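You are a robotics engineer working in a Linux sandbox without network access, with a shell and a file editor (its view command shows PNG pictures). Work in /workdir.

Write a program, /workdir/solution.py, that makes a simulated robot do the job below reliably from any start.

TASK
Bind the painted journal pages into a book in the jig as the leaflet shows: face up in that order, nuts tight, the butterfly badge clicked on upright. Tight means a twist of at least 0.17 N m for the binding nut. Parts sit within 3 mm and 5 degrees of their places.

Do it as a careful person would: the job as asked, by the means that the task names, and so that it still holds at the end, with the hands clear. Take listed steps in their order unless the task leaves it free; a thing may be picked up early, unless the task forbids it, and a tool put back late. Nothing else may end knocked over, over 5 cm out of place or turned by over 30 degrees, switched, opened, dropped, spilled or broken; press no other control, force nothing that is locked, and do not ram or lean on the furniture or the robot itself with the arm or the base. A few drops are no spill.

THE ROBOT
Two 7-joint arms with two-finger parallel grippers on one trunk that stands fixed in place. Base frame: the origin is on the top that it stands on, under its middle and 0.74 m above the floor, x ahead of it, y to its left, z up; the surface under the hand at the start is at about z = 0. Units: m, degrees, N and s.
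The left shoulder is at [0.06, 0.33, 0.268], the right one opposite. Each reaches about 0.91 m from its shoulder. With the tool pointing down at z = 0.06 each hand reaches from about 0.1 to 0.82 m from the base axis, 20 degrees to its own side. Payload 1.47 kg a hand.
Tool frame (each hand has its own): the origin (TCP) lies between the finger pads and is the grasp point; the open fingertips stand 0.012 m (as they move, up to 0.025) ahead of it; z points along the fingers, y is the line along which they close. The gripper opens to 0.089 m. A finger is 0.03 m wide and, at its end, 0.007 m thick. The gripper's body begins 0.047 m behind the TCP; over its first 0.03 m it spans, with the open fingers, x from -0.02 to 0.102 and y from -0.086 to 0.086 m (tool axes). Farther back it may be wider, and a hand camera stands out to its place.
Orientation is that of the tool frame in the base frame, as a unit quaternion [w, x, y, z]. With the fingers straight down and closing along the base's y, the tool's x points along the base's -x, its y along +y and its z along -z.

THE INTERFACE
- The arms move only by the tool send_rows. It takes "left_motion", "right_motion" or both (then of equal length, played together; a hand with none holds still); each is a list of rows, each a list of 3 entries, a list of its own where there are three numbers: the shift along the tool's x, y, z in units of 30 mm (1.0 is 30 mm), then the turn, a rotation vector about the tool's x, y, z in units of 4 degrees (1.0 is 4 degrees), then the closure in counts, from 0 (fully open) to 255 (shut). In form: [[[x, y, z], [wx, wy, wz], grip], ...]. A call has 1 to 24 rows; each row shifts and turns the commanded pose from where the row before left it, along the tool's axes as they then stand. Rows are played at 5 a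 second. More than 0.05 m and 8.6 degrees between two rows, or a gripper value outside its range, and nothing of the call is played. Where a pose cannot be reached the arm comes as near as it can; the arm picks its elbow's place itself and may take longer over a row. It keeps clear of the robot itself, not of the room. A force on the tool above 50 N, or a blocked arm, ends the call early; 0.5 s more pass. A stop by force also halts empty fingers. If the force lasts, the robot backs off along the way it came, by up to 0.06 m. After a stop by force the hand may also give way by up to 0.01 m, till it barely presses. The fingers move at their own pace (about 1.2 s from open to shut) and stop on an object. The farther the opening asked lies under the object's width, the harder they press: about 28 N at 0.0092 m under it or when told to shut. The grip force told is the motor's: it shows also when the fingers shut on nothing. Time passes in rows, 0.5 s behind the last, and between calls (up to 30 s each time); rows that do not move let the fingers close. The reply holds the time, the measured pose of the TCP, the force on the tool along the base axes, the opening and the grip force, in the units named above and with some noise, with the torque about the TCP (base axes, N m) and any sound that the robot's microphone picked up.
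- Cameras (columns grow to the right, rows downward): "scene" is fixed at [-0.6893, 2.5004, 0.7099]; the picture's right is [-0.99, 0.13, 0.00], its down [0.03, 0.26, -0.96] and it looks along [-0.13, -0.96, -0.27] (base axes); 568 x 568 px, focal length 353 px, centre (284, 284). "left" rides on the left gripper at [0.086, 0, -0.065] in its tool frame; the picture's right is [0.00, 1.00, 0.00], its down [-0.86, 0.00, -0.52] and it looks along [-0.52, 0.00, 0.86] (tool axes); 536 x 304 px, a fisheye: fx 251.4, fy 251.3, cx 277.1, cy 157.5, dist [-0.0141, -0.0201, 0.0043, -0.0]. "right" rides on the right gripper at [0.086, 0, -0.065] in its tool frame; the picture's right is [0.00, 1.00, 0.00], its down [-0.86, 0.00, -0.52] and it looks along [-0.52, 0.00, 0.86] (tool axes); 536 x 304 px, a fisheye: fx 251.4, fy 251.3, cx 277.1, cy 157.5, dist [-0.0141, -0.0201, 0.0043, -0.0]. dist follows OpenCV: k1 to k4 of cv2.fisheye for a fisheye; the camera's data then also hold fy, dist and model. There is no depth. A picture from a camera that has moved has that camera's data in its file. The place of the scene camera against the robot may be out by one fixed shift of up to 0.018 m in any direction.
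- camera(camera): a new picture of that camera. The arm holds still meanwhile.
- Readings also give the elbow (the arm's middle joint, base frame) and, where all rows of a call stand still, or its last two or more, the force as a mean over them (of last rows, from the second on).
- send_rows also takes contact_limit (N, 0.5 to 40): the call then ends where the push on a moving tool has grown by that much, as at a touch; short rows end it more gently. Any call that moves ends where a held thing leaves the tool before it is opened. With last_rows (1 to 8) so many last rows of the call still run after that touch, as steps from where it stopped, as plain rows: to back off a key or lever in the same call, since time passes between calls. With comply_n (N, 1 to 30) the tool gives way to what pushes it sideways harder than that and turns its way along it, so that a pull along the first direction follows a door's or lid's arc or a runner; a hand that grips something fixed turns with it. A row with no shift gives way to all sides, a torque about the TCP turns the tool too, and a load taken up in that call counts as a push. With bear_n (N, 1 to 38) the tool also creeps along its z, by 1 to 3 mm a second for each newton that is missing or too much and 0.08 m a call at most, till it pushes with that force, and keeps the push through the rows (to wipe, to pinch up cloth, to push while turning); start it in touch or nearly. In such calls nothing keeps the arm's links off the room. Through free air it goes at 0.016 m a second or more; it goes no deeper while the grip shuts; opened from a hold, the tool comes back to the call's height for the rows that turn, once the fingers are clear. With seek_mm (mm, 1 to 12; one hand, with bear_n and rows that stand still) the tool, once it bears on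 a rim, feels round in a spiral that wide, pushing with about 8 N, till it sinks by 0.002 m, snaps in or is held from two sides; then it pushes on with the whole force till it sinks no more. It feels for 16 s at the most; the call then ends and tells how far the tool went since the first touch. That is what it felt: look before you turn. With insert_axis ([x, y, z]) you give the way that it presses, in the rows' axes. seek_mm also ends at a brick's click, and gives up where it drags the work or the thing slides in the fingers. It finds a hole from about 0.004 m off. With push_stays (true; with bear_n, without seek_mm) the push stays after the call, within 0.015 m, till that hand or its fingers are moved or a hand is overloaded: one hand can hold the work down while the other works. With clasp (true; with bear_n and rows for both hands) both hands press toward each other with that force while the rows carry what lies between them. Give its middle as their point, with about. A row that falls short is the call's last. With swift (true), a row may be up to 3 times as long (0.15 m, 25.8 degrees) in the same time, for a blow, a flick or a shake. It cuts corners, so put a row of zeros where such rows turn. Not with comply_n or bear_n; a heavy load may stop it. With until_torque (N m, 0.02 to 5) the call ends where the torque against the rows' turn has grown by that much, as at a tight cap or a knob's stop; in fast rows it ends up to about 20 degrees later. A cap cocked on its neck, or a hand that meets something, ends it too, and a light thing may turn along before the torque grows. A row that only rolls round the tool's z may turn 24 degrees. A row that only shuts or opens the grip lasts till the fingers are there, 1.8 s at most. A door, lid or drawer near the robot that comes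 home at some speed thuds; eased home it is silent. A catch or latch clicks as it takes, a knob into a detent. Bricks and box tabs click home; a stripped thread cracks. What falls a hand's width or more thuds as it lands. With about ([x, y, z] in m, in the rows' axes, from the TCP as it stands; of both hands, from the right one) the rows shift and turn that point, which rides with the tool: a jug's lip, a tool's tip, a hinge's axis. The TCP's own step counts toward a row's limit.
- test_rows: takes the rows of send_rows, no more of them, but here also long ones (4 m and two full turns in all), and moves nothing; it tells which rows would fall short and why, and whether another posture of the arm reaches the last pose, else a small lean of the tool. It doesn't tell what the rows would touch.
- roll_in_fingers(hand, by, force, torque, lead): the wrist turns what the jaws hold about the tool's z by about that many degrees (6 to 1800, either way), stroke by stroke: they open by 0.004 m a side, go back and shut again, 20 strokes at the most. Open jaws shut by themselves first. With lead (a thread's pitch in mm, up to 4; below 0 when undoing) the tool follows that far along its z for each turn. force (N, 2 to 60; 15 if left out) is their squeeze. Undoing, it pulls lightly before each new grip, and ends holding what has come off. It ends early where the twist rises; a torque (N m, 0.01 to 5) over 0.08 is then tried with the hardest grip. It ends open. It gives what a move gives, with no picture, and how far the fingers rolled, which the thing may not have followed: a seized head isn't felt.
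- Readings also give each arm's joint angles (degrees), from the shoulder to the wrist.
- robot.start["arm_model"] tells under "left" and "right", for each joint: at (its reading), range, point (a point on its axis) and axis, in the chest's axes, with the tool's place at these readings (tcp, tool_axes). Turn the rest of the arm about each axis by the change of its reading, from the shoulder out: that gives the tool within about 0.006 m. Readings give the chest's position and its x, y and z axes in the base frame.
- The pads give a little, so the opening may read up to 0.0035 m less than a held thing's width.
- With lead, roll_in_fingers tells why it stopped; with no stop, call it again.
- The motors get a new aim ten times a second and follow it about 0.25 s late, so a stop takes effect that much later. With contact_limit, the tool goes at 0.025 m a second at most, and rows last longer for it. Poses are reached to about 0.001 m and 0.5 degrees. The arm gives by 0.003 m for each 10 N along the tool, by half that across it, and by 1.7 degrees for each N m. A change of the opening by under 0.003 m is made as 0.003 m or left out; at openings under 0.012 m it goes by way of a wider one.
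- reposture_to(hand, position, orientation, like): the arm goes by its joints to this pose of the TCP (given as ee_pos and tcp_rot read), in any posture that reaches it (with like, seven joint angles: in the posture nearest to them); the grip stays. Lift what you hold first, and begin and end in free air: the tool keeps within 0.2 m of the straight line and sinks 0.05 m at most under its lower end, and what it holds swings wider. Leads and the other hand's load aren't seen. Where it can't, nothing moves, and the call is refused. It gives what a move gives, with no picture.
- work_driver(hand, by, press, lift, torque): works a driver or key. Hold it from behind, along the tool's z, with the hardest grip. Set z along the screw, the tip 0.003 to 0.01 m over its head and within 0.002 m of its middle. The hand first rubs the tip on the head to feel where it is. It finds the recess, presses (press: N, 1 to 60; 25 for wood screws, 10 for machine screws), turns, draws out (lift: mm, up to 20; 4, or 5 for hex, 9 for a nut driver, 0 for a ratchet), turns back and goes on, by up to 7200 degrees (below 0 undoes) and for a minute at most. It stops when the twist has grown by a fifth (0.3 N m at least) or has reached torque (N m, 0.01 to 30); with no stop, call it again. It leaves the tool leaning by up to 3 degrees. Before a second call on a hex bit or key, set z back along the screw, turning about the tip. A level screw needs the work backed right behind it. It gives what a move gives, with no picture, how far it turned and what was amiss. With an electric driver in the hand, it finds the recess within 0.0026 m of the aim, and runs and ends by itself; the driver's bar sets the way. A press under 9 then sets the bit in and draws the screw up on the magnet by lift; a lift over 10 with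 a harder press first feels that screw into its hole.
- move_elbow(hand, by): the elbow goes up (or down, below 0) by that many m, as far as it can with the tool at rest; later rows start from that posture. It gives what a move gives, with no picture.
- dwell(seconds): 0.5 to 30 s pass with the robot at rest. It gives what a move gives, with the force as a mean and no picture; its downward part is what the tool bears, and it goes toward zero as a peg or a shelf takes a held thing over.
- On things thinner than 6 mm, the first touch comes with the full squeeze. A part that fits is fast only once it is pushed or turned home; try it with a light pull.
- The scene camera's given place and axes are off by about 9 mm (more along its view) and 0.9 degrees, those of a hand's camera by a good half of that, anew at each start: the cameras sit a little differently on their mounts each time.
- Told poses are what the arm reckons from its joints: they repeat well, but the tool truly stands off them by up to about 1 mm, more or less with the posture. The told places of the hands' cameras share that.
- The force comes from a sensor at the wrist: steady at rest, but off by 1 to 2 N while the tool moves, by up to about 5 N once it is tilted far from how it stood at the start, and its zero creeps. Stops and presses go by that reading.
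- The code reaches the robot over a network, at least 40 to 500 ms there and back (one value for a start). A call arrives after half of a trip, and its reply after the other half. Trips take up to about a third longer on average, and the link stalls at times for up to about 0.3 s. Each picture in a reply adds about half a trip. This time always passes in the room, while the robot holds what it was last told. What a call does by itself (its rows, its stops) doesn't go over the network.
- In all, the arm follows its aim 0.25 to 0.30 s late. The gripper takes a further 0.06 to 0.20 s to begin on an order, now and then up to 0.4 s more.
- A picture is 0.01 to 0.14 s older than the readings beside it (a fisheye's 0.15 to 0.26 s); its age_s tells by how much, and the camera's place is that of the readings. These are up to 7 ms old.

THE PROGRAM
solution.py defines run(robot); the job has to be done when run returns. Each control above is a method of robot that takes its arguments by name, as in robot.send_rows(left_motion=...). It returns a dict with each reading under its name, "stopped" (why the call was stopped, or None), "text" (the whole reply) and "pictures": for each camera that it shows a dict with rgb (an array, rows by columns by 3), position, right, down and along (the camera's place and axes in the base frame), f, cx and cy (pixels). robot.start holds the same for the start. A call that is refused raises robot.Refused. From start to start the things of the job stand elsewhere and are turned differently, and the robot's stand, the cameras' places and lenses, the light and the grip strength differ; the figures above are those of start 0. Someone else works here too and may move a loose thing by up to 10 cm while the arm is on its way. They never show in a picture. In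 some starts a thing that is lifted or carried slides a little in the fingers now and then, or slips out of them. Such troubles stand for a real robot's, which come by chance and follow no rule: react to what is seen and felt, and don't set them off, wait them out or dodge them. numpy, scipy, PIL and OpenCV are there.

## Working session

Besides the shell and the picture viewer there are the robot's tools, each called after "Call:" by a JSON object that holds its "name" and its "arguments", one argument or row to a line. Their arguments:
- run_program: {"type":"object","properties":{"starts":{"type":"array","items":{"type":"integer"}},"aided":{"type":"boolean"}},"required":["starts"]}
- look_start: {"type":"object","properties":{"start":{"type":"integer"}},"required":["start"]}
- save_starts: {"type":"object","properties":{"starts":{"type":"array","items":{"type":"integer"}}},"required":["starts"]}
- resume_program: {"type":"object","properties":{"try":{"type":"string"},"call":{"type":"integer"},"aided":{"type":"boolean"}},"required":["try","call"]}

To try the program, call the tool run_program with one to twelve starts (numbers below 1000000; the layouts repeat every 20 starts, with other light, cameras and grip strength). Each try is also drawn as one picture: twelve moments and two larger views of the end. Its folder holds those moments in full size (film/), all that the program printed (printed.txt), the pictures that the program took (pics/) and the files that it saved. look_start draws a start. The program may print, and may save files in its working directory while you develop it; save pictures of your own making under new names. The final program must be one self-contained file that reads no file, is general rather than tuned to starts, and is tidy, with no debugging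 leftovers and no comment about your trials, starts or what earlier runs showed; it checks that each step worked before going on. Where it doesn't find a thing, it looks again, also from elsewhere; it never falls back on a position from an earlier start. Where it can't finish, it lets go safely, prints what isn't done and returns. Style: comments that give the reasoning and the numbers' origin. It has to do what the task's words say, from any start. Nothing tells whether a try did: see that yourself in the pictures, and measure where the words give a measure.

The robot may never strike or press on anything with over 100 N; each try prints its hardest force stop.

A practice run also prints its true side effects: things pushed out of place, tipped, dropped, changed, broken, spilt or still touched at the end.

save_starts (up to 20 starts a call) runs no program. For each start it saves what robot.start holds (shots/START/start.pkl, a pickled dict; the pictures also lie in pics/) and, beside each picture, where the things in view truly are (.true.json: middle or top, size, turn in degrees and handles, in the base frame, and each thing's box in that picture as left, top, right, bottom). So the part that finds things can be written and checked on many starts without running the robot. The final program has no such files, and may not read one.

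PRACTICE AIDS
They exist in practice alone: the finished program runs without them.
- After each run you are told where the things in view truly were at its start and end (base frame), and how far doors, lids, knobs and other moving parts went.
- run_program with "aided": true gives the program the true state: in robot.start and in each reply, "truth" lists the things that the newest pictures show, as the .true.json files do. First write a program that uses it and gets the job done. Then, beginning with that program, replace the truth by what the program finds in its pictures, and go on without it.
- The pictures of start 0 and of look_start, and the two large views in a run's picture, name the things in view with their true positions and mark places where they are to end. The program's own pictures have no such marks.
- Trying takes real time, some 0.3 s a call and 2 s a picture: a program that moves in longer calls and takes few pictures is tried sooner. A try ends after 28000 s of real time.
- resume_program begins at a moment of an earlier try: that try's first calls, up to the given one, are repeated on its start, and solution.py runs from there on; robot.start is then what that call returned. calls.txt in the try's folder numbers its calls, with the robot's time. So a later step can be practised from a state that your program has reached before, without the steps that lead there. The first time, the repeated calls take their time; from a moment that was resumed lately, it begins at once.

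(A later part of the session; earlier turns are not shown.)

```bash
cd /workdir; wc -l src/*.py; cat src/a_geom.py src/b_arm.py
```

```text
  281 src/a_geom.py
  265 src/b_arm.py
  245 src/c_view.py
  232 src/d_parts.py
  213 src/e_bench.py
  609 src/f_job.py
 1845 total
from dataclasses import dataclass, field
from functools import partial
from itertools import product
from typing import NamedTuple

import cv2
import numpy as np
from scipy.spatial.transform import Rotation

# ---------------------------------------------------------------------------------------------
# The parts (m). Sizes and heights were read off the parts; every place is found in pictures.
# ---------------------------------------------------------------------------------------------
BOARD_TOP = 0.009             # the binding board lies on the table, whose top is z = 0
BOARD_HALF = np.array([0.155, 0.415])
JIG_ON_BOARD = np.array([-0.045, 0.0])
JIG_HALF, FENCE_TOP = 0.076, 0.035
REST_TOP = 0.029              # top of the jig and of the blocks that the sheets lie on
REST_HALF = 0.029             # half the side of such a block
HOLE_ALONG = 0.036            # holes and posts: either side of a sheet's middle, along the spine
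HOLE_ACROSS = 0.0525          # ... and this far from the middle toward the spine
HOLE_RADIUS = 0.0035
POST_RADIUS, POST_TOP = 0.0025, 0.060
STRIP_HALF = np.array([0.0625, 0.010])
STRIP_THICK = 0.005
STRIP_REST_TOP = 0.019        # the strip lies on two small blocks, one under each end
NUT_RADIUS, NUT_HEIGHT = 0.012, 0.011
THREAD_PITCH, THREAD_TRAVEL = 0.001, 0.006   # from where the thread takes down to the strip
BADGE_RADIUS, BADGE_HEIGHT = 0.021, 0.011
BADGE_FACE = 0.020            # radius of its light face; the wooden rim blends into the board
WOOD = np.array([1.12, 1, 0.81])   # the board's red, green and blue, where grey things look grey
STUD = np.array([0.015, -0.010])   # the badge's stud, from the front cover's middle

# Half side and thickness of the sheets, in the leaflet's order from the bottom up.
SHEETS = {"back cover": (0.0655, 0.003), "red page": (0.0625, 0.0025),
          "yellow page": (0.0625, 0.0025), "teal page": (0.0625, 0.0025),
          "white page": (0.0625, 0.0025), "front cover": (0.0655, 0.003)}
STRIP, NUT, BADGE = "spine strip", "nut", "badge"
# Width between the fingers and height of the parts that are taken from above.
SMALL_PARTS = {STRIP: (2 * STRIP_HALF[1], STRIP_THICK), NUT: (2 * NUT_RADIUS, NUT_HEIGHT),
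               BADGE: (2 * BADGE_RADIUS, BADGE_HEIGHT)}

X, Y, Z = np.eye(3)
DOWN = np.diag([-1.0, 1.0, -1.0])   # fingers down, closing along y, camera on the robot's side
FULL_OPENING = 0.089
CAMERA_ON_TOOL = np.array([0.086, 0.0, -0.065])


class Trouble(Exception):
    """A step did not work out; the text says which."""


# ---------------------------------------------------------------------------------------------
# Geometry
# ---------------------------------------------------------------------------------------------
def turn(axis, degrees):
    return Rotation.from_rotvec(np.radians(degrees) * np.asarray(axis, float)).as_matrix()


def rotation_vector(R):
    return Rotation.from_matrix(R).as_rotvec()


def heading(v):
    return np.degrees(np.arctan2(v[1], v[0]))


def wrap(degrees, period=360):
    return (degrees + period / 2) % period - period / 2


def at_height(p, z):
    return np.array([p[0], p[1], z])


class Pose(NamedTuple):
    """A pose of the tool and the opening asked of its fingers."""
    p: np.ndarray
    R: np.ndarray
    opening: float = 0.0

    def shifted(self, by):
        return self._replace(p=self.p + by)

    def raised_to(self, z):
        return self._replace(p=at_height(self.p, z))

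    def opened(self, opening):
        return self._replace(opening=opening)

    def turned(self, R, about):
        return Pose(about + R @ (self.p - about), R @ self.R, self.opening)

    def toward(self, goal, count):
        """Equal steps along the straight line to goal, the last one being goal."""
        swing = rotation_vector(self.R.T @ goal.R)
        return [Pose(self.p + (goal.p - self.p) * s,
                     self.R @ Rotation.from_rotvec(swing * s).as_matrix(), goal.opening)
                for s in np.arange(1, count + 1) / count]

    def steps_to(self, goal, shift, degrees):
        swing = np.degrees(np.linalg.norm(rotation_vector(self.R.T @ goal.R)))
        return int(max(1, np.ceil(np.linalg.norm(goal.p - self.p) / shift), np.ceil(swing / degrees)))


class Frame(NamedTuple):
    """A place and axes; for a part, the middle of its top face, with y toward the spine."""
    p: np.ndarray
    R: np.ndarray

    def point(self, local):
        local = np.asarray(local, float)
        return self.p + local @ self.R[:, :local.shape[-1]].T

    def local(self, point):
        return (point - self.p) @ self.R

    def moved(self, by):
        """Shifted (m) and turned (rad) by six numbers, along its own axes."""
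        return Frame(self.point(by[:3]), self.R @ Rotation.from_rotvec(by[3:]).as_matrix())

    def in_hand(self, tool):
        """This frame in the tool's axes: how the part is gripped."""
        return Frame((self.p - tool.p) @ tool.R, tool.R.T @ self.R)

    def carried_by(self, tool):
        """For a grip: where the part is with the tool at that pose."""
        return Frame(tool.p + tool.R @ self.p, tool.R @ self.R)

    def tool_for(self, part):
        """For a grip: the pose of the tool that puts the part there."""
        R = part.R @ self.R.T
        return Pose(part.p - R @ self.p, R)

    @property
    def yaw(self):
        return heading(self.R[:, 0])


def level(p, z, yaw=0.0):
    return Frame(at_height(p, z), turn(Z, yaw))


@dataclass
class Solid:
    """A box whose upright edges are rounded by radius; with no width, it is a cylinder."""
    centre: np.ndarray
    half: tuple
    R: np.ndarray = field(default_factory=lambda: np.eye(3))
    radius: float = 0.0

    def distance(self, points):
        d = np.abs((points - self.centre) @ self.R) - self.half
        side = self.outside(d[..., 0], d[..., 1]) - self.radius
        return self.outside(side, d[..., 2])

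    @staticmethod
    def outside(a, b):
        return np.hypot(np.maximum(a, 0), np.maximum(b, 0)) + np.minimum(np.maximum(a, b), 0)


def upright(centre, half, low, high, R=np.eye(3), radius=0.0):
    return Solid(at_height(centre, (low + high) / 2), (*half, (high - low) / 2), R, radius)


def clearance(points, radii, solids):
    """Least gap between balls (points[..., n, 3], radii[n]) and the solids; below 0 they meet."""
    gap = np.full(points.shape[:-2], 1.0)
    for solid in solids:
        gap = np.minimum(gap, (solid.distance(points) - radii).min(-1))
    return gap


def tip_reach(opening):
    """How far the fingertips stand ahead of the TCP: they swing on links of 55 mm."""
    return np.sqrt(0.055 ** 2 - (opening / 2 - 0.009) ** 2) - 0.0299


def finger_points(opening):
    """Points on the left and right finger, shape (2, n, 3), in the tool frame.

    The pairs are (distance behind the tip, thickness there): a thin tip, a thicker shank, and the
    linkage that bulges out toward the knuckle.
    """
    profile = [(0, 0.0065), (0.006, 0.0065), (0.012, 0.0125), (0.022, 0.0125), (0.034, 0.0125),
               (0.048, 0.031), (0.063, 0.051)]
    one = np.array([[x, min(opening / 2 + y, 0.086), tip_reach(opening) - back]
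                    for back, thick in profile for y in (0, thick)
                    for x in (-0.015, -0.005, 0.005, 0.015)])
    return np.array([one, one * [1, -1, 1]])


# Balls (x, y, z, radius) that cover the gripper's body, its side block and the camera.
HAND_BALLS = np.array([[0, 0.025, -0.075, 0.028], [0, -0.025, -0.075, 0.028],
                       [0, 0.014, -0.110, 0.037], [0, -0.014, -0.110, 0.037],
                       [-0.032, 0, -0.100, 0.025], [0.055, 0, -0.085, 0.020],
                       [0.088, 0, -0.067, 0.022]])


def hand_clearance(poses, solids):
    """Least gap between the hand and the solids at each of the poses."""
    balls = {w: np.vstack([np.pad(finger_points(w).reshape(-1, 3), ((0, 0), (0, 1))), HAND_BALLS])
             for w in {pose.opening for pose in poses}}
    points = np.array([pose.p + balls[pose.opening][:, :3] @ pose.R.T for pose in poses])
    return clearance(points, balls[poses[0].opening][:, 3], solids)


class Chain:
    """Kinematics of one arm, for many postures (rows of joint angles in degrees) at once."""

    def __init__(self, start, hand):
        model = start["arm_model"][hand]
        chest, origin = np.array(start["chest axes"]), np.array(start["chest position"])
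        self.home = np.array(model["at"], float)
        self.limits = np.array(model["range"], float).T
        self.points = origin + np.array(model["point"]) @ chest
        self.axes = np.array(model["axis"]) @ chest
        self.axes /= np.linalg.norm(self.axes, axis=1, keepdims=True)
        self.tcp = origin + np.array(model["tcp"]) @ chest
        self.tool = Rotation.from_matrix((np.array(model["tool_axes"]) @ chest).T).as_matrix()
        self.shoulder = self.points[0]

    def forward(self, q):
        """TCP, tool axes, and a point on each joint's axis with that axis."""
        R, shift = np.tile(np.eye(3), (len(q), 1, 1)), np.zeros((len(q), 3))
        points, axes = [], []
        for point, axis, angle in zip(self.points, self.axes, np.radians(q - self.home).T):
            points.append(R @ point + shift)
            axes.append(R @ axis)
            R = R @ Rotation.from_rotvec(angle[:, None] * axis).as_matrix()
            shift = points[-1] - R @ point
        return R @ self.tcp + shift, R @ self.tool, np.stack(points, 1), np.stack(axes, 1)

    def solve(self, q, p, R, rounds):
        """Postures near q that reach the poses (damped least squares), and what error is left."""
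        for _ in range(rounds):
            tcp, tool, points, axes = self.forward(q)
            error = np.hstack([p - tcp, 0.2 * rotation_vector(R @ tool.transpose(0, 2, 1))])
            J = np.concatenate([np.cross(axes, tcp[:, None] - points), 0.2 * axes], 2)
            damped = J.transpose(0, 2, 1) @ J + 1e-4 * np.eye(6)
            step = np.degrees(J @ np.linalg.solve(damped, error[..., None]))[..., 0]
            q = q + step * np.minimum(1, 25 / (np.abs(step).max(1, keepdims=True) + 1e-9))
        return q, np.linalg.norm(error, axis=1)

    def seeds(self, pose, awkward):
        """First guesses, by the swing of the elbow and the bend and roll of the wrist.

        As a rule the elbow is up. Close to its own column the arm has to fold it sideways, and may flip the wrist.
        """
        way = np.sign(self.axes[0, 2]) * heading(pose.p - 0.2 * pose.R[:, 2] - self.shoulder)
        kinds = list(product((-40, 0, 40), ((-70, 55), (0, 55), (70, 55))))
        if awkward:
            kinds += product((-130, -80, 80, 130), ((-150, -45), (0, 55), (150, -45)))
        return np.array([[way + swing, 10, -swing, 120, *wrist, roll] for swing, wrist in kinds for roll in (-90, 90)], float)

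    def margin(self, q):
        """Degrees left to the nearest joint limit. The elbow counts as stretched at 35 degrees; at 175
        the forearm meets the shoulder, and there each degree is a long way for the hand."""
        ends = np.minimum(q - self.limits[0], self.limits[1] - q)[..., [0, 1, 2, 4, 5, 6]]
        return np.minimum.reduce([ends.min(-1), q[..., 3] - 35, 2 * (175 - q[..., 3])])

    def balls(self, q):
        """Balls that cover the arm from the shoulder out: points and radii; see the slices below."""
        tcp, tool, joints, axes = self.forward(q)
        shoulder, top, elbow, wrist, flange = (joints[:, i] for i in (1, 2, 3, 4, 6))
        bulge = shoulder + 0.065 * self.axes[0, 2] * axes[:, 1]   # the motor housing, on the inner side
        bend = wrist + axes[:, 4] * np.sum((elbow - wrist) * axes[:, 4], 1, keepdims=True)
        balls = [(bulge, 0.055), (bulge + 0.3 * (top - shoulder), 0.055), (elbow, 0.06)]
        balls += [(shoulder + (top - shoulder) * s, 0.055) for s in (0, 0.33, 0.66, 1)]
        balls += [(bend + (wrist - bend) * s, 0.05) for s in (0, 0.2, 0.4, 0.6, 0.8, 1)]
        balls += [(flange - back * tool[:, :, 2], 0.043) for back in (0.1, 0.05, 0)]
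        balls += [(tcp + tool @ ball[:3], ball[3]) for ball in HAND_BALLS]
        balls += [(tcp + tool @ [0, y, -0.02], 0.025) for y in (-0.03, 0.03)]
        return np.stack([point for point, _ in balls], 1), np.array([radius for _, radius in balls])


BULGE, FROM_WRIST, LINKS = slice(0, 2), slice(11, None), slice(0, 16)


# The camera mast between the arms: its foot, the bracket above that, and the pole.
MAST = [upright((0, 0), (0, 0), 0, 0.09, radius=0.046), upright((0, 0), (0.055, 0.025), 0.08, 0.11),
        upright((-0.025, 0), (0.01, 0), 0.1, 0.8, radius=0.02)]


# ---------------------------------------------------------------------------------------------
# Moving an arm
# ---------------------------------------------------------------------------------------------
# In a swing by the joints the robot picks the way, and the tool may sink 5 cm under its lower end.
# So swings go only between high stations, and the hand comes down from there in a straight line.
SWING_HEIGHT = 0.20


def station(pose):
    return pose.raised_to(max(pose.p[2], SWING_HEIGHT))


class Arm:
    """One arm: plans postures that keep clear of things, and plays poses as rows."""

    def __init__(self, robot, hand, readings, solids):
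        self.robot, self.hand, self.readings, self.solids = robot, hand, readings, solids
        self.chain = Chain(robot.start, hand)
        self.column = [upright(self.chain.shoulder, (0, 0), 0, 0.3, radius=0.052),
                       upright(self.chain.shoulder, (0, 0), 0, 0.015, radius=0.065)]
        self.other = None
        self.posture = None   # at the last station
        self.lens = Lens()
        self.aim = self.measured().opened(FULL_OPENING)   # rows are steps from the commanded pose

    def read(self, name):
        return self.readings[f"{self.hand}_{name}"]

    def joints(self):
        return np.array(self.read("joint angles"), float)

    def measured(self):
        w, x, y, z = self.read("tcp_rot")
        return Pose(np.array(self.read("ee_pos")), Rotation.from_quat([x, y, z, w]).as_matrix(),
                    self.read("grip_width"))

    def call(self, control, **arguments):
        reply = getattr(self.robot, control)(**arguments)
        self.readings.update(reply)
        self.readings["clicked"] |= "snap" in str(reply.get("heard"))
        return reply

    def resync(self):
        self.aim = self.measured().opened(self.aim.opening)

    def rows(self, poses):
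        rows, last = [], self.aim
        for pose in poses:
            closure = int(round(255 * (1 - np.clip(pose.opening / FULL_OPENING, 0, 1))))
            rows.append([(last.R.T @ (pose.p - last.p) / 0.03).tolist(),
                         (np.degrees(rotation_vector(last.R.T @ pose.R)) / 4).tolist(), closure])
            last = pose
        return {f"{self.hand}_motion": rows}

    def play(self, poses, **options):
        """One row for each pose. Returns whether the tool got to the last one."""
        for first in range(0, len(poses), 24):
            part = poses[first:first + 24]
            reply = self.call("send_rows", **self.rows(part), **options)
            self.aim = part[-1]
            if not self.arrived(reply):
                return False
        return True

    def arrived(self, reply):
        if reply["stopped"] or np.linalg.norm(self.measured().p - self.aim.p) > 0.004:
            self.resync()
            return False
        return True

    def line(self, goals, step):
        poses, last = [], self.aim
        for goal in goals:
            poses += last.toward(goal, last.steps_to(goal, step, 8))
            last = goal
        return poses

    def move(self, *goals, step=0.03):
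        """Go through the goals on straight lines, by rows of the given length."""
        if not self.play(self.line(goals, step)):
            raise Trouble(f"the {self.hand} hand did not get where it was sent: {self.readings['stopped']}")

    def feel(self, goal, step=0.003):
        """Go toward goal but stop at a touch; returns whether it got there.

        The limit is over twice the 2 N that the sensor is off by in motion.
        """
        return self.play(self.line([goal], step), contact_limit=5)

    def settle(self, goal):
        """Go to goal as nearly as the joints allow: they move in steps of about a millimetre."""
        self.move(goal, step=0.01)
        for _ in range(3):
            miss = goal.p - self.measured().p
            if np.linalg.norm(miss[:2]) < 0.0004:
                break
            self.play([self.aim.shifted(0.7 * miss)])

    def bear(self, force, rows=3, **options):
        """Creep along the fingers, for so many rows or the time of a search, till they push with that force."""
        self.play([self.aim] * rows, bear_n=force, **options)
        self.resync()

    def rise(self, by):
        """Go straight up. Under a push the arm gives way, so where it ends is read and not foretold."""
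        self.play(self.line([self.aim.shifted(by * Z)], 0.015))
        self.resync()

    def set_opening(self, opening):
        if opening != self.aim.opening or abs(self.read("grip_width") - opening) > 0.003:
            self.play([self.aim.opened(opening)])

    def holds(self, width, tolerance):
        """The pads give a little, so the opening may read less than the width but not more."""
        return width - tolerance < self.read("grip_width") < width + 0.002

    def picture(self):
        self.call("dwell", seconds=0.5)   # a picture is up to 0.26 s old: be at rest by then
        return View(self.call("camera", camera=self.hand)["pictures"][self.hand], self)

    # Planning
    def room_to_spare(self, q):
        """Least gap between the arm in each posture and the robot itself or the things around."""
        points, radii = self.chain.balls(q)
        other = self.other.chain.balls(self.other.joints()[None])[0]

        def gap(points, radii, others, other_radii):
            return (np.linalg.norm(points[:, :, None] - others[:, None], axis=-1) - radii[:, None] - other_radii).min((1, 2))

        ends = points[:, FROM_WRIST], radii[FROM_WRIST]
        return np.minimum.reduce([
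            gap(points, radii, other, radii), gap(*ends, points[:, BULGE], radii[BULGE]),
            clearance(points, radii, MAST + self.other.column), clearance(*ends, self.column),
            clearance(points[:, LINKS], radii[LINKS], self.solids())]) - 0.012   # the robot keeps about that much

    def postures(self, paths, awkward):
        """For paths of equally many poses: (quality, index of the path, posture at its station).

        Rows move the joints about as little as they can, so following a path that way from a
        posture shows what it comes near. Quality is 1 with 20 degrees and 30 mm to spare all the
        way, and 0 at a limit; the best come first.
        """
        if not paths:
            return []
        paths = [[station(path[0]), *path] for path in paths]
        q = np.vstack([np.vstack([self.joints(), self.chain.seeds(path[0], awkward)]) for path in paths])
        index = np.repeat(np.arange(len(paths)), len(q) // len(paths))

        def reach(q, poses, rounds):
            return self.chain.solve(q, np.array([pose.p for pose in poses])[index],
                                    np.array([pose.R for pose in poses])[index], rounds)

        def rate(q, error):
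            spare = np.minimum(self.chain.margin(q) / 20, self.room_to_spare(q) / 0.03)
            return np.where(error < 0.002, np.minimum(spare, 1), -1)

        first, error = reach(q, [path[0] for path in paths], 30)
        first[:, ::2] = wrap(first[:, ::2])
        quality, q = rate(first, error), first
        for k in range(1, len(paths[0])):
            count = max(path[k - 1].steps_to(path[k], 0.05, 15) for path in paths)
            for poses in zip(*[path[k - 1].toward(path[k], count) for path in paths]):
                alive = quality > 0
                if not alive.any():
                    return []
                index, first = index[alive], first[alive]
                q, error = reach(q[alive], poses, 4)
                quality = np.minimum(quality[alive], rate(q, error))
        effort = np.abs(first - self.joints()).sum(1) / 3000 + np.abs(first[:, 2]) / 1000
        order = [i for i in np.argsort(effort - quality) if quality[i] > 0]
        return [(quality[i] - effort[i], index[i], first[i]) for i in order]

    def swing_is_clear(self, q_from, q_to):
        """Whether the arm keeps off the things around while its joints turn evenly between two postures."""
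        q = q_from + np.linspace(0, 1, 25)[:, None] * (q_to - q_from)
        points, radii = self.chain.balls(q)
        gap = clearance(points, radii, self.solids())
        return gap.min() > min(0.06, gap[0] - 0.02, gap[-1] - 0.02)

    def swing(self, pose, q):
        x, y, z, w = Rotation.from_matrix(pose.R).as_quat()
        try:
            reply = self.call("reposture_to", hand=self.hand, position=pose.p.tolist(),
                              orientation=[w, x, y, z], like=q.tolist())
        except self.robot.Refused:
            return False
        self.aim = pose.opened(self.aim.opening)
        return self.arrived(reply)

    def can_follow(self, poses):
        return "fall short" not in self.robot.test_rows(**self.rows(poses))["text"]

    def lift_to(self, z, step=0.05):
        """Rise to height z: straight, or aslant where the arm is too folded or too stretched for that."""
        if self.aim.p[2] > z - 0.005 or self.play(self.line([self.aim.raised_to(z)], step)) or self.readings["stopped"]:
            return
        away = turn(Z, heading(self.aim.p - 0.27 * self.aim.R[:, 2] - self.chain.shoulder)) @ X   # of the wrist
        for slant in (0.4, -0.4, 1, -1, 2):
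            goal = self.aim.shifted((z - self.aim.p[2]) * (Z + slant * away))
            if self.can_follow([goal]):
                self.feel(goal, step=0.02)
                return

    def swing_to(self, pose, q):
        """Rise, then swing to a station in posture q: directly if that is clear, else by a still higher pose."""
        self.lift_to(SWING_HEIGHT)
        now = self.joints()
        q_high = np.array([q[0], -25, 0, 110, 0, 85, (now[6] + q[6]) / 2])
        tcp, tool = self.chain.forward(q_high[None])[:2]
        for route in ([(pose, q)], [(Pose(tcp[0], tool[0]), q_high), (pose, q)]):
            postures = [now] + [posture for _, posture in route]
            if self.aim.p[2] > SWING_HEIGHT - 0.03 and all(map(self.swing_is_clear, postures, postures[1:])):
                if all(self.swing(*stop) for stop in route):
                    return True
        return False

    def travel(self, path, q):
        """Go to the start of a path by way of its station, if the robot agrees that it can follow the path."""
        if not self.swing_to(station(path[0]), q) or not self.can_follow(path):
            return False
        self.posture = q
        return self.play(self.line([path[0].opened(self.aim.opening)], 0.04))

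    def begin(self, paths, costs=None, awkward=False):
        """Go to the start of the best path that the arm can follow to its end; returns its index.

        Costs are on the scale of the quality. None comes back if no path will do.
        """
        costs = np.zeros(len(paths)) if costs is None else np.asarray(costs)
        tried = []
        for _, index, q in sorted(self.postures(paths, awkward), key=lambda c: costs[c[1]] - c[0]):
            # What the robot has turned down, it will turn down again with little changed.
            if len(tried) < 10 and all(np.abs(q - old).max() > 15 for old in tried):
                tried.append(q)
                if self.travel(paths[index], q):
                    return index
        return None

    def park(self):
        """Wait high up on the arm's own side, out of the other one's way."""
        place = at_height(self.chain.shoulder, 0.3) + [0.22, np.sign(self.chain.shoulder[1]) * 0.245, 0]
        if np.linalg.norm(self.measured().p - place) > 0.02:
            if self.begin([[Pose(place, turn(Z, yaw) @ DOWN)] for yaw in range(0, 360, 45)]) is None:
                raise Trouble(f"the {self.hand} arm finds no way to its parking place")

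    def look_at(self, target, height, sideways=0.0):
        """A picture from straight above target, or from as near to that as the arm gets; else None.

        The camera is tilted 31 degrees toward the fingers; leaning the hand back by 20 brings what
        lies under the camera from the picture's edge to near its middle.
        """
        paths, costs = [], []
        for yaw, (aside, tilt) in product(range(0, 360, 30), ((0, 20), (0.5, 0), (1.0, -15))):
            R = turn(Z, yaw) @ turn(Y, tilt) @ DOWN
            camera = target + turn(Z, yaw) @ [-aside * height, sideways, height]
            paths.append([Pose(camera - R @ CAMERA_ON_TOOL, R, FULL_OPENING)])
            costs.append(aside)
        gaps = hand_clearance([path[0] for path in paths], self.solids())
        free = np.flatnonzero(gaps > 0.015)
        if self.begin([paths[i] for i in free], np.array(costs)[free]) is None:
            return None
        self.set_opening(FULL_OPENING)
        return self.picture()
```

```bash
cd /workdir; cat src/c_view.py src/d_parts.py
```

```text
# ---------------------------------------------------------------------------------------------
# Pictures
# ---------------------------------------------------------------------------------------------
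class Lens:
    """What a hand's camera gets wrong."""

    def __init__(self):
        self.reset()

    def reset(self):
        self.offset = np.zeros(6)             # from its told place: shift (m) and turn (rad), in its own axes
        self.gain = np.ones(3, np.float32)    # takes out its colour cast and that of the light


class View:
    """A hand camera's picture, with the means to go between it and the base frame."""

    def __init__(self, picture, arm):
        self.lens = arm.lens
        self.told_position = np.array(picture["position"], float)
        self.told_axes = np.array([picture["right"], picture["down"], picture["along"]], float).T
        self.focal = np.array([picture["f"], picture["fy"]])
        self.middle = np.array([picture["cx"], picture["cy"]])
        self.distortion = np.array(picture["dist"], float)
        self.rgb = cv2.GaussianBlur(np.asarray(picture["rgb"], np.float32), (0, 0), 0.6)
        self.free = self.unblocked(arm)

    def camera(self, offset=None):
        offset = self.lens.offset if offset is None else offset
        return Frame(self.told_position, self.told_axes).moved(offset)

    def project(self, points, offset=None):
        q = self.camera(offset).local(points)
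        radius = np.hypot(q[..., 0], q[..., 1]) + 1e-12
        angle = np.arctan2(radius, q[..., 2])
        bent = angle * np.polyval([*self.distortion[::-1], 1], angle ** 2)
        return self.middle + self.focal * q[..., :2] * (bent / radius)[..., None]

    def unblocked(self, arm):
        """1 where the picture shows the scene, 0 on the robot and outside the lens's circle."""
        free = np.zeros(self.rgb.shape[:2], np.uint8)
        cv2.circle(free, tuple(int(v) for v in self.middle), int(self.focal[0]), 1, -1)
        hand = arm.measured()
        for finger in finger_points(hand.opening):
            for part in (finger[:40], finger[32:]):
                hull = cv2.convexHull(np.int32(self.project(hand.p + part @ hand.R.T)))
                cv2.fillPoly(free, [hull], 0)
                cv2.polylines(free, [hull], True, 0, 9)
        for some_arm, count in ((arm, FROM_WRIST.start), (arm.other, None)):
            points, radii = some_arm.chain.balls(some_arm.joints()[None])
            for point, radius in zip(points[0, :count], radii):
                q = self.camera().local(point)
                if q[2] > radius:
                    size = self.focal[0] * np.arcsin(radius / np.linalg.norm(q))
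                    cv2.circle(free, tuple(int(v) for v in self.project(point)), int(size), 0, -1)
        return free.astype(np.float32)

    def sample(self, pixels):
        """Colours at an array (rows, columns, 2) of pixels, and whether each shows the scene."""
        u, v = np.float32(np.moveaxis(pixels, -1, 0))
        return (cv2.remap(self.rgb, u, v, cv2.INTER_CUBIC, borderMode=cv2.BORDER_REPLICATE) * self.lens.gain,
                cv2.remap(self.free, u, v, cv2.INTER_LINEAR) > 0.99)

    def flat(self, plane, half, pitch):
        """The picture laid onto a plane: [i, j] shows plane.point((grid_x[i], grid_y[j]))."""
        grid = np.stack(np.meshgrid(*[np.arange(-round(h / pitch), round(h / pitch) + 1) * pitch for h in half],
                                    indexing="ij"), -1)
        return (*self.sample(self.project(plane.point(grid))), grid)


def tints(rgb):
    """Log brightness, redness and yellowness. A shadow changes only the first, so it weighs less."""
    r, g, b = np.moveaxis(np.log(np.maximum(rgb, 0) + 12), -1, 0)
    return np.stack([0.5 * (r + g + b) / 3, r - g, (r + g) / 2 - b], -1).astype(np.float32)


def peaks(score, least, apart):
    """Indices of the local maxima above least, the highest first."""
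    top = cv2.dilate(score, np.ones((apart, apart), np.uint8))
    return sorted(map(tuple, np.argwhere((score >= top) & (score > least))), key=lambda i: -score[i])


def find_rectangles(view, plane, half, reach, yaws, pitch, least=0.5):
    """Rectangles of a known size within reach of plane's origin: (score, frame), the best first.

    Each side counts in three pieces, and each piece up to 1 by the step in colour across it: that
    way one strong edge is not enough, and a piece that is hidden does little harm.
    """
    found = []
    size = np.round(np.array(half) / pitch).astype(int)
    for yaw in yaws:
        frame = Frame(plane.p, plane.R @ turn(Z, yaw))
        span = np.abs(turn(Z, yaw)[:2, :2]) @ reach + half + 3 * pitch
        rgb, free, grid = view.flat(frame, span, pitch)
        colour = tints(rgb)
        score, pieces = 0, 0
        for axis in (0, 1):
            step = np.roll(colour, 1, axis) - np.roll(colour, -1, axis)
            step *= (np.roll(free, 1, axis) & np.roll(free, -1, axis))[..., None]
            count = 3 if size[1 - axis] > size[axis] / 2 else 1
            length = 2 * size[1 - axis] // count
            mean = cv2.blur(step, (length, 1) if axis == 0 else (1, length))
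            strength = np.linalg.norm(mean, axis=-1)
            strength /= strength + 0.1
            for side, along in product((-1, 1), np.arange(count) - count // 2):
                score = score + np.roll(strength, (side * size[axis], along * length), (axis, 1 - axis))
                pieces += 1
        inner = (slice(size[0] + 2, -size[0] - 2), slice(size[1] + 2, -size[1] - 2))
        score, grid = score[inner] / pieces, grid[inner]
        found += [(score[i], Frame(frame.point(grid[i]), frame.R)) for i in peaks(score, least, 9)]
    return strongest(found, 0.012)


def find_discs(view, plane, radius, reach, least=0.3):
    """Discs of a known size within reach of plane's origin: (score, frame), the best first.

    An edge counts as far as it runs round the middle, so that mere pattern scores little.
    """
    pitch = 0.001
    rgb, free, grid = view.flat(plane, np.asarray(reach) + radius + 3 * pitch, pitch)
    colour = cv2.GaussianBlur(tints(rgb), (0, 0), 0.8)
    dx, dy = (np.roll(colour, 1, axis) - np.roll(colour, -1, axis) for axis in (0, 1))
    xx, xy, yy = (np.sum(a * b, -1) * free for a, b in ((dx, dx), (dx, dy), (dy, dy)))
    score, normals = 0, circle(radius, count=24).normals
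    for c, s in normals:
        radial = np.sqrt(np.abs(c * c * xx + 2 * c * s * xy + s * s * yy))
        strength = np.maximum(radial - np.sqrt(np.abs(xx + yy - radial ** 2)), 0)
        shift = (-round(radius * c / pitch), -round(radius * s / pitch))
        score = score + np.roll(strength / (strength + 0.04), shift, (0, 1))
    rim = round(radius / pitch) + 2
    inner = (slice(rim, -rim),) * 2
    score, grid = np.float32(score * free / len(normals))[inner], grid[inner]
    return [(score[i], Frame(plane.point(grid[i]), plane.R)) for i in peaks(score, least, 11)]


def strongest(found, apart):
    kept = []
    for item in sorted(found, key=lambda item: -item[0]):
        if all(np.linalg.norm(item[1].p - other[1].p) > apart for other in kept):
            kept.append(item)
    return kept


class Outline(NamedTuple):
    """Points on the edges of a part's top face, their outward normals, and the depth of the wall below."""
    points: np.ndarray
    normals: np.ndarray
    walls: np.ndarray

    def __add__(self, other):
        return Outline(*[np.concatenate(pair) for pair in zip(self, other)])

    def seen_from(self, frame, camera):
        """The points in the base frame; where a wall faces the camera, its foot is the edge seen."""
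        facing = np.sum((frame.local(camera)[:2] - self.points) * self.normals, 1) > 0
        return np.column_stack([self.points, -self.walls * facing])


def rectangle(half, wall, share=0.9):
    points, normals = [], []
    for axis, side in product((0, 1), (-1, 1)):
        for s in np.linspace(-share, share, max(4, int(half[1 - axis] / 0.0025))):
            points.append(np.roll([side * half[axis], s * half[1 - axis]], axis))
            normals.append(np.roll([side, 0], axis))
    return Outline(np.array(points), np.array(normals, float), np.full(len(points), wall))


def circle(radius, wall=0.0, centre=(0, 0), count=16):
    angles = np.arange(count) * 2 * np.pi / count
    normals = np.column_stack([np.cos(angles), np.sin(angles)])
    return Outline(centre + radius * normals, normals, np.full(count, wall))


def hole(radius, centre=(0, 0), count=16):
    """Seen from above, a hole's edge is its upper rim all round; the normals point into it."""
    rim = circle(radius, 0.0, centre, count)
    return rim._replace(normals=-rim.normals)


def find_edges(view, outline, frame, offset, reach):
    """Look across the outline, up to reach pixels to each side, for the edge that it stands for.

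    Coming from the part's own face, that is the first clear edge: stronger ones may lie behind it.
    """
    local = outline.seen_from(frame, view.camera(offset).p)
    pixels = view.project(frame.point(local), offset)
    tangents = np.column_stack([-outline.normals[:, 1], outline.normals[:, 0], 0 * outline.walls])
    along = view.project(frame.point(local + 0.001 * tangents), offset) - pixels
    across = along[:, ::-1] * [-1, 1] / np.linalg.norm(along, axis=1, keepdims=True)
    steps = np.arange(-reach - 1, reach + 1.1, 0.5)
    rgb, free = view.sample(pixels[:, None] + steps[:, None] * across[:, None])
    slope = np.linalg.norm(rgb[:, 2:] - rgb[:, :-2], axis=-1)
    before, peak, after = slope[:, :-2], slope[:, 1:-1], slope[:, 2:]
    faint = 0.04 * np.median(view.rgb)   # about twice the grain
    clear = (peak >= before) & (peak >= after) & (peak > np.maximum(faint, 0.3 * slope.max(1, keepdims=True)))
    first = np.argmax(clear, 1)
    before, peak, after = (a[np.arange(len(first)), first] for a in (before, peak, after))
    found = free.all(1) & clear.any(1)
    shift = steps[first + 2] + 0.25 * found * (after - before) / (2 * peak - before - after + 1e-6)
    return local, pixels + shift[:, None] * across, across, found * peak ** 2 / (peak ** 2 + faint ** 2), free.all(1)


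def fit(views, outline, frame, spread, lens_spread=None, reaches=(4, 2, 1.5)):
    """Lay an outline onto the edges in the views, starting from frame.

    spread holds how far the six numbers of the pose may be off (0: known). With lens_spread the
    camera's offset is found, too. Returns the frame, the share of the visible outline that lies
    on an edge, and the offset.
    """
    scale = np.concatenate([spread, np.zeros(6) if lens_spread is None else lens_spread])
    first_offset, x = views[0].lens.offset, np.zeros(12)

    def state(x):
        return frame.moved((x * scale)[:6]), first_offset + (x * scale)[6:]

    def misses(x, edges):
        pose, offset = state(x)
        return np.concatenate([np.sum((view.project(pose.point(local), offset) - target) * across, 1)
                               for view, (local, target, across, _, _) in zip(views, edges)])

    for reach in reaches:
        edges = [find_edges(view, outline, *state(x), reach) for view in views]
        weight = np.concatenate([edge[3] for edge in edges])
        for _ in range(4):
            miss = misses(x, edges)
            J = np.column_stack([(misses(x + 1e-3 * e, edges) - miss) / 1e-3 if s else 0 * miss
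                                 for e, s in zip(np.eye(12), scale)])
            # Half a pixel of scatter; points far off the rest lie on some other edge.
            w = weight / 0.5 ** 2 / (1 + (miss / (reach / 3)) ** 2) ** 2
            x = x - np.linalg.solve(J.T @ (w[:, None] * J) + np.eye(12), J.T @ (w * miss) + x)
    visible = sum(edge[4].sum() for edge in edges)
    share = np.sum(weight * (np.abs(misses(x, edges)) < 0.8)) / max(visible, len(weight) / 2)
    return state(x)[0], share, state(x)[1]


def flat_spread(shift, degrees):
    return np.array([shift, shift, 0, 0, 0, np.radians(degrees)])


def patch(view, frame, points):
    """The colours at points of a frame's plane, as far as they are visible."""
    rgb, free = view.sample(view.project(frame.point(points)).reshape(1, -1, 2))
    return rgb[free]


# ---------------------------------------------------------------------------------------------
# Finding the parts
# ---------------------------------------------------------------------------------------------
def calibrate(views, near, more_views):
    """Find the camera's true offset from pictures of the back cover with the wrist rolled between them.

    The cover's size and height are known, so each picture tells where the camera was against it;
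    only one offset makes the cover come out at the same place in all. Returns that place, or None.
    The board around it shows the colour cast.
    """
    half, thick = SHEETS["back cover"]
    top = REST_TOP + thick
    outline = outline_of("back cover")
    seen = []
    for view in views:
        # A camera that sits higher than told makes the cover seem lower, so try several heights.
        found = [item for dz in np.arange(-0.027, 0.028, 0.003) for item in find_rectangles(
            view, level(near.p, top + dz, near.yaw), np.full(2, half), np.full(2, 0.035), (-1.5, 0, 1.5), 0.002)]
        if not found:
            return None
        best = max(found, key=lambda item: item[0])[1]
        seen.append(fit([view], outline, best, np.array([0.005, 0.005, 0.005, 0.01, 0.01, 0.02]))[0])
    cover = level(np.mean([frame.p for frame in seen], 0), top, np.mean([frame.yaw for frame in seen]))
    lens = views[0].lens
    lens.offset[:3] += np.mean([(cover.p - frame.p) @ view.told_axes for view, frame in zip(views, seen)], 0)
    lens_spread = np.array([0.005] * 3 + [0.01] * 3)
    cover, share, lens.offset = fit(views, outline, cover, flat_spread(0.01, 3), lens_spread, (4, 3, 2, 1.5))
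    if share < 0.6:
        return None
    # Rolling cannot tell a turned cover from a camera turned round the wrist; views from elsewhere can.
    cover, _, lens.offset = fit(views + more_views, outline, cover, flat_spread(0.002, 1), lens_spread, (3, 2, 2))
    wood = np.median(np.vstack([patch(view, level(cover.p, BOARD_TOP), disc_points(0.11, 0.125)) for view in views + more_views]), 0)
    lens.gain *= WOOD * wood[1] / wood
    return cover


def disc_points(inner, outer, centre=(0, 0)):
    return np.vstack([circle(radius, centre=centre).points for radius in np.linspace(inner, outer, 3)])


def hole_darkness(view, frame, centre, radius):
    """By what share the darkest spot near centre is darker than the face around it."""
    spot, face = (patch(view, frame, disc_points(*span, centre)) for span in ((0, radius), (radius + 0.003, radius + 0.005)))
    if len(spot) < 48 or len(face) < 24:
        return 0.0
    return 1 - np.percentile(spot.mean(1), 15) / np.percentile(face.mean(1) + 1, 30)


def is_brown(view, frame):
    """The strip has 1.3 to 1.5 times as much red as green; the wood has 1.1, the covers 1, the red page over 2."""
    face = patch(view, frame, np.array(list(product(np.linspace(-0.025, 0.025, 11), (-0.004, 0, 0.004)))))
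    return len(face) > 10 and 1.2 < np.median(face[:, 0] / (face[:, 1] + 1)) < 1.75


def sheet_name(view, frame):
    """Tell the sheets apart by their colour against the light wood and table around them."""
    grid = np.array(list(product(np.linspace(-0.1, 0.1, 41), repeat=2)))
    reach = np.abs(grid).max(1)
    face, around = patch(view, frame, grid[reach < 0.058]), patch(view, frame, grid[reach > 0.08])
    if len(face) < 250 or len(around) < 100:
        return None
    red, green, blue = np.median(face, 0)
    light = np.percentile(around.mean(1), 70)
    if red > 1.7 * green:
        return "red page"
    if green > 1.3 * red:
        return "teal page"
    if blue < 0.5 * green:
        return "yellow page"
    if max(red, green, blue) < 0.6 * light:
        label = np.mean(face.mean(1) > (red + green + blue) / 3 + 0.3 * light)
        return "front cover" if label > 0.03 else "back cover"
    return "white page" if blue > 0.82 * red else None


def brass_outlines(view, plane, reach, pitch=0.001):
    """Convex outlines, as points on the plane, of the nut-sized patches that are far yellower than the wood."""
    rgb, free, grid = view.flat(plane, np.asarray(reach) + 0.025, pitch)
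    if not free.any():
        return []
    yellow = tints(rgb)[..., 2]
    brass = np.uint8(free & (yellow > max(np.percentile(yellow[free], 75), 0.25) + 0.28))
    gap = round(0.006 / pitch) | 1   # a highlight may cut the patch in two
    brass = cv2.morphologyEx(brass, cv2.MORPH_CLOSE, np.ones((gap, gap), np.uint8))
    hulls = [cv2.convexHull(line)[:, 0] for line in cv2.findContours(brass, cv2.RETR_EXTERNAL, cv2.CHAIN_APPROX_SIMPLE)[0]]
    return [plane.point(grid[hull[:, 1], hull[:, 0]]) for hull in hulls
            if 0.0002 < cv2.contourArea(hull) * pitch ** 2 < 0.001 and np.ptp(hull, axis=0).max() * pitch < 0.04]


def find_nuts(view, plane, reach):
    """Nuts: (score, frame). Where their top mirrors a lamp the hole shows; else they look brass."""
    found = []
    for score, frame in find_discs(view, plane, NUT_RADIUS, reach, 0.6):
        face, around = (patch(view, frame, disc_points(*span)) for span in ((0.005, 0.010), (0.018, 0.024)))
        if len(face) < 40 or len(around) < 24:
            continue
        (_, red, yellow), ground = tints(np.median(face, 0)), tints(np.median(around, 0))
        dark = hole_darkness(view, frame, (0, 0), 0.003)
        if (yellow > ground[2] + 0.3 or dark > 0.4) and -0.1 < red < 0.6:
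            found.append((score + max(dark, 0.4), frame))
    return found


GUESS = 0.5   # a score below that of any nut that shows as a disc


def find_nuts_anyhow(view, plane, reach):
    """Also those that lie aslant or stand on their rim, and are no discs; these are mere guesses."""
    outlines = brass_outlines(view, Frame(plane.p - NUT_HEIGHT / 2 * Z, plane.R), reach)
    return find_nuts(view, plane, reach) + [(GUESS, level((line.min(0) + line.max(0)) / 2, plane.p[2])) for line in outlines]


def nut_pose(views, near):
    """The frame of a nut that lies anyhow, by its silhouettes in two views; None if they do not fit a nut.

    Each tangent of a silhouette gives a plane through the camera that touches the nut. For a given
    axis, that is linear in the nut's middle; so all axes are tried. The frame's y comes out level.
    """
    normals, offsets = [], []
    for view in views:
        outlines = brass_outlines(view, level(near, near[2]), (0.015, 0.015), 0.0005)
        if not outlines:
            return None
        outline, camera = min(outlines, key=lambda points: np.linalg.norm(points.mean(0) - near)), view.camera().p
        for way in np.pad(circle(1, count=24).normals, ((0, 0), (0, 1))):
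            normal = np.cross(np.cross(Z, way), camera - outline[np.argmax(outline @ way)])
            normals.append(normal / np.linalg.norm(normal))
            offsets.append(normals[-1] @ camera)
    normals = np.array(normals)
    turns = np.array([turn(Z, yaw) @ turn(Y, tilt) for tilt in range(0, 91, 5) for yaw in range(0, 360, 5)])
    along = np.abs(normals @ turns[:, :, 2].T)
    wanted = np.array(offsets)[:, None] - NUT_RADIUS * np.sqrt(1 - along ** 2) - NUT_HEIGHT / 2 * along
    # The fourth unknown is by how much the blur widens the silhouettes.
    system = np.column_stack([normals, np.ones(len(normals))])
    middles, misfits = np.linalg.lstsq(system, wanted, rcond=None)[:2]
    best = np.argmin(misfits)
    if np.sqrt(misfits[best] / len(normals)) > 0.0007:
        return None
    return Frame(middles[:3, best] + NUT_HEIGHT / 2 * turns[best][:, 2], turns[best])


def blueness(rgb):
    return np.clip(-tints(rgb)[..., 2], 0, 0.5) * 2


def find_badges(view, plane, reach):
    """Badges: (score, frame). A light disc with a blue butterfly that leaves its rim free."""
    found = []
    for score, frame in find_discs(view, plane, BADGE_FACE, reach, 0.45):
        middle, rim = (patch(view, frame, disc_points(*span)) for span in ((0.004, 0.010), (0.017, 0.0185)))
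        if len(middle) > 40 and len(rim) > 24:
            blue = blueness(middle).mean() - blueness(np.median(rim, 0))
            if blue > 0.3:
                found.append((score + blue, frame))
    return found


def find_strips(view, plane, reach, yaws, pitch):
    """Spine strips: (score, frame). A narrow bar of dark brown with a darker hole near each end."""
    found = []
    for score, frame in find_rectangles(view, plane, STRIP_HALF, reach, yaws, pitch, 0.55):
        holes = min(hole_darkness(view, frame, (x, 0), HOLE_RADIUS) for x in (-HOLE_ALONG, HOLE_ALONG))
        if holes > 0.1 and is_brown(view, frame):
            found.append((score + holes, frame))
    return found


def outline_of(name):
    if name == "back cover":   # the jig's fences hide its corners, and the posts its holes
        return rectangle(np.full(2, SHEETS[name][0]), SHEETS[name][1], share=0.6)
    if name == NUT:
        return circle(NUT_RADIUS, NUT_HEIGHT, count=32)
    if name == BADGE:
        return circle(BADGE_FACE, count=48)
    if name == STRIP:
        half, thick, across = STRIP_HALF, STRIP_THICK, 0.0
    else:
        half, thick, across = np.full(2, SHEETS[name][0]), SHEETS[name][1], HOLE_ACROSS
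    return rectangle(half, thick) + hole(HOLE_RADIUS, (-HOLE_ALONG, across)) + hole(HOLE_RADIUS, (HOLE_ALONG, across))


def fit_posts(views, book):
    """Where the book's middle lies by the posts, or None if they do not show.

    Only the far side of a post's top stands out against the cover; the near side runs into its shank.
    The brass glitters, so its edge is sought from outside, like that of a hole.
    """
    rims = hole(POST_RADIUS, (-HOLE_ALONG, HOLE_ACROSS), 32) + hole(POST_RADIUS, (HOLE_ALONG, HOLE_ACROSS), 32)
    start, frames = level(book.p, POST_TOP, book.yaw), []
    for view in views:
        to_camera = start.local(view.camera().p)[:2] - rims.points
        far = np.sum(to_camera * rims.normals, 1) > 0.2 * np.linalg.norm(to_camera, axis=1)
        frame, share, _ = fit([view], Outline(*[column[far] for column in rims]), start, flat_spread(0.002, 1), reaches=(4, 3, 2))
        if share > 0.5:
            frames.append(frame)
    if not frames:
        return None
    return level(np.mean([frame.p for frame in frames], 0), POST_TOP, np.mean([frame.yaw for frame in frames]))


def butterfly_heading(view, frame):
    """The frame turned so that its x points where the butterfly's head does.

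    The butterfly's mirror line gives the direction; its fore wings reach out farther than the hind
    ones, which tells head from tail.
    """
    count, radii = 360, np.arange(0.004, 0.0175, 0.001)
    ways = circle(1, count=count).normals
    colour = tints(view.sample(view.project(frame.point(radii[:, None, None] * ways)))[0])
    face = np.median(colour[colour[..., 0] >= np.percentile(colour[..., 0], 70)], 0)
    wings = np.minimum(np.linalg.norm(colour - face, axis=-1), 0.5) * radii[:, None]
    # A ring folded onto itself about the angle a gives the ring's convolution with itself at 2a.
    line = np.argmax(np.fft.irfft((np.fft.rfft(wings) ** 2).sum(0))) / 2
    forward = wings[radii > 0.012].sum(0) @ ways @ turn(Z, line)[:2, 0] > 0
    return Frame(frame.p, frame.R @ turn(Z, line if forward else line + 180))


def find_back_cover(views):
    """Roughly where the back cover lies, by cameras that are not calibrated yet and may be 2 cm off."""
    half, thick = SHEETS["back cover"]
    seen = {"back cover": [], "front cover": []}
    for view in views:
        found = [item for dz in np.arange(-0.024, 0.025, 0.008) for item in find_rectangles(
            view, level(view.camera().p, REST_TOP + thick + dz), np.full(2, half), np.array([0.15, 0.2]), np.arange(-9, 10, 3), 0.002, 0.7)]
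        for score, frame in strongest(found, 0.07):
            seen.get(sheet_name(view, frame), []).append((score, frame))
    # With its label hidden, the front cover looks the same.
    fronts = [frame.p for _, frame in seen["front cover"]]
    backs = [item for item in seen["back cover"] if all(np.linalg.norm((item[1].p - p)[:2]) > 0.06 for p in fronts)]
    return max(backs, key=lambda item: item[0])[1] if backs else None
```

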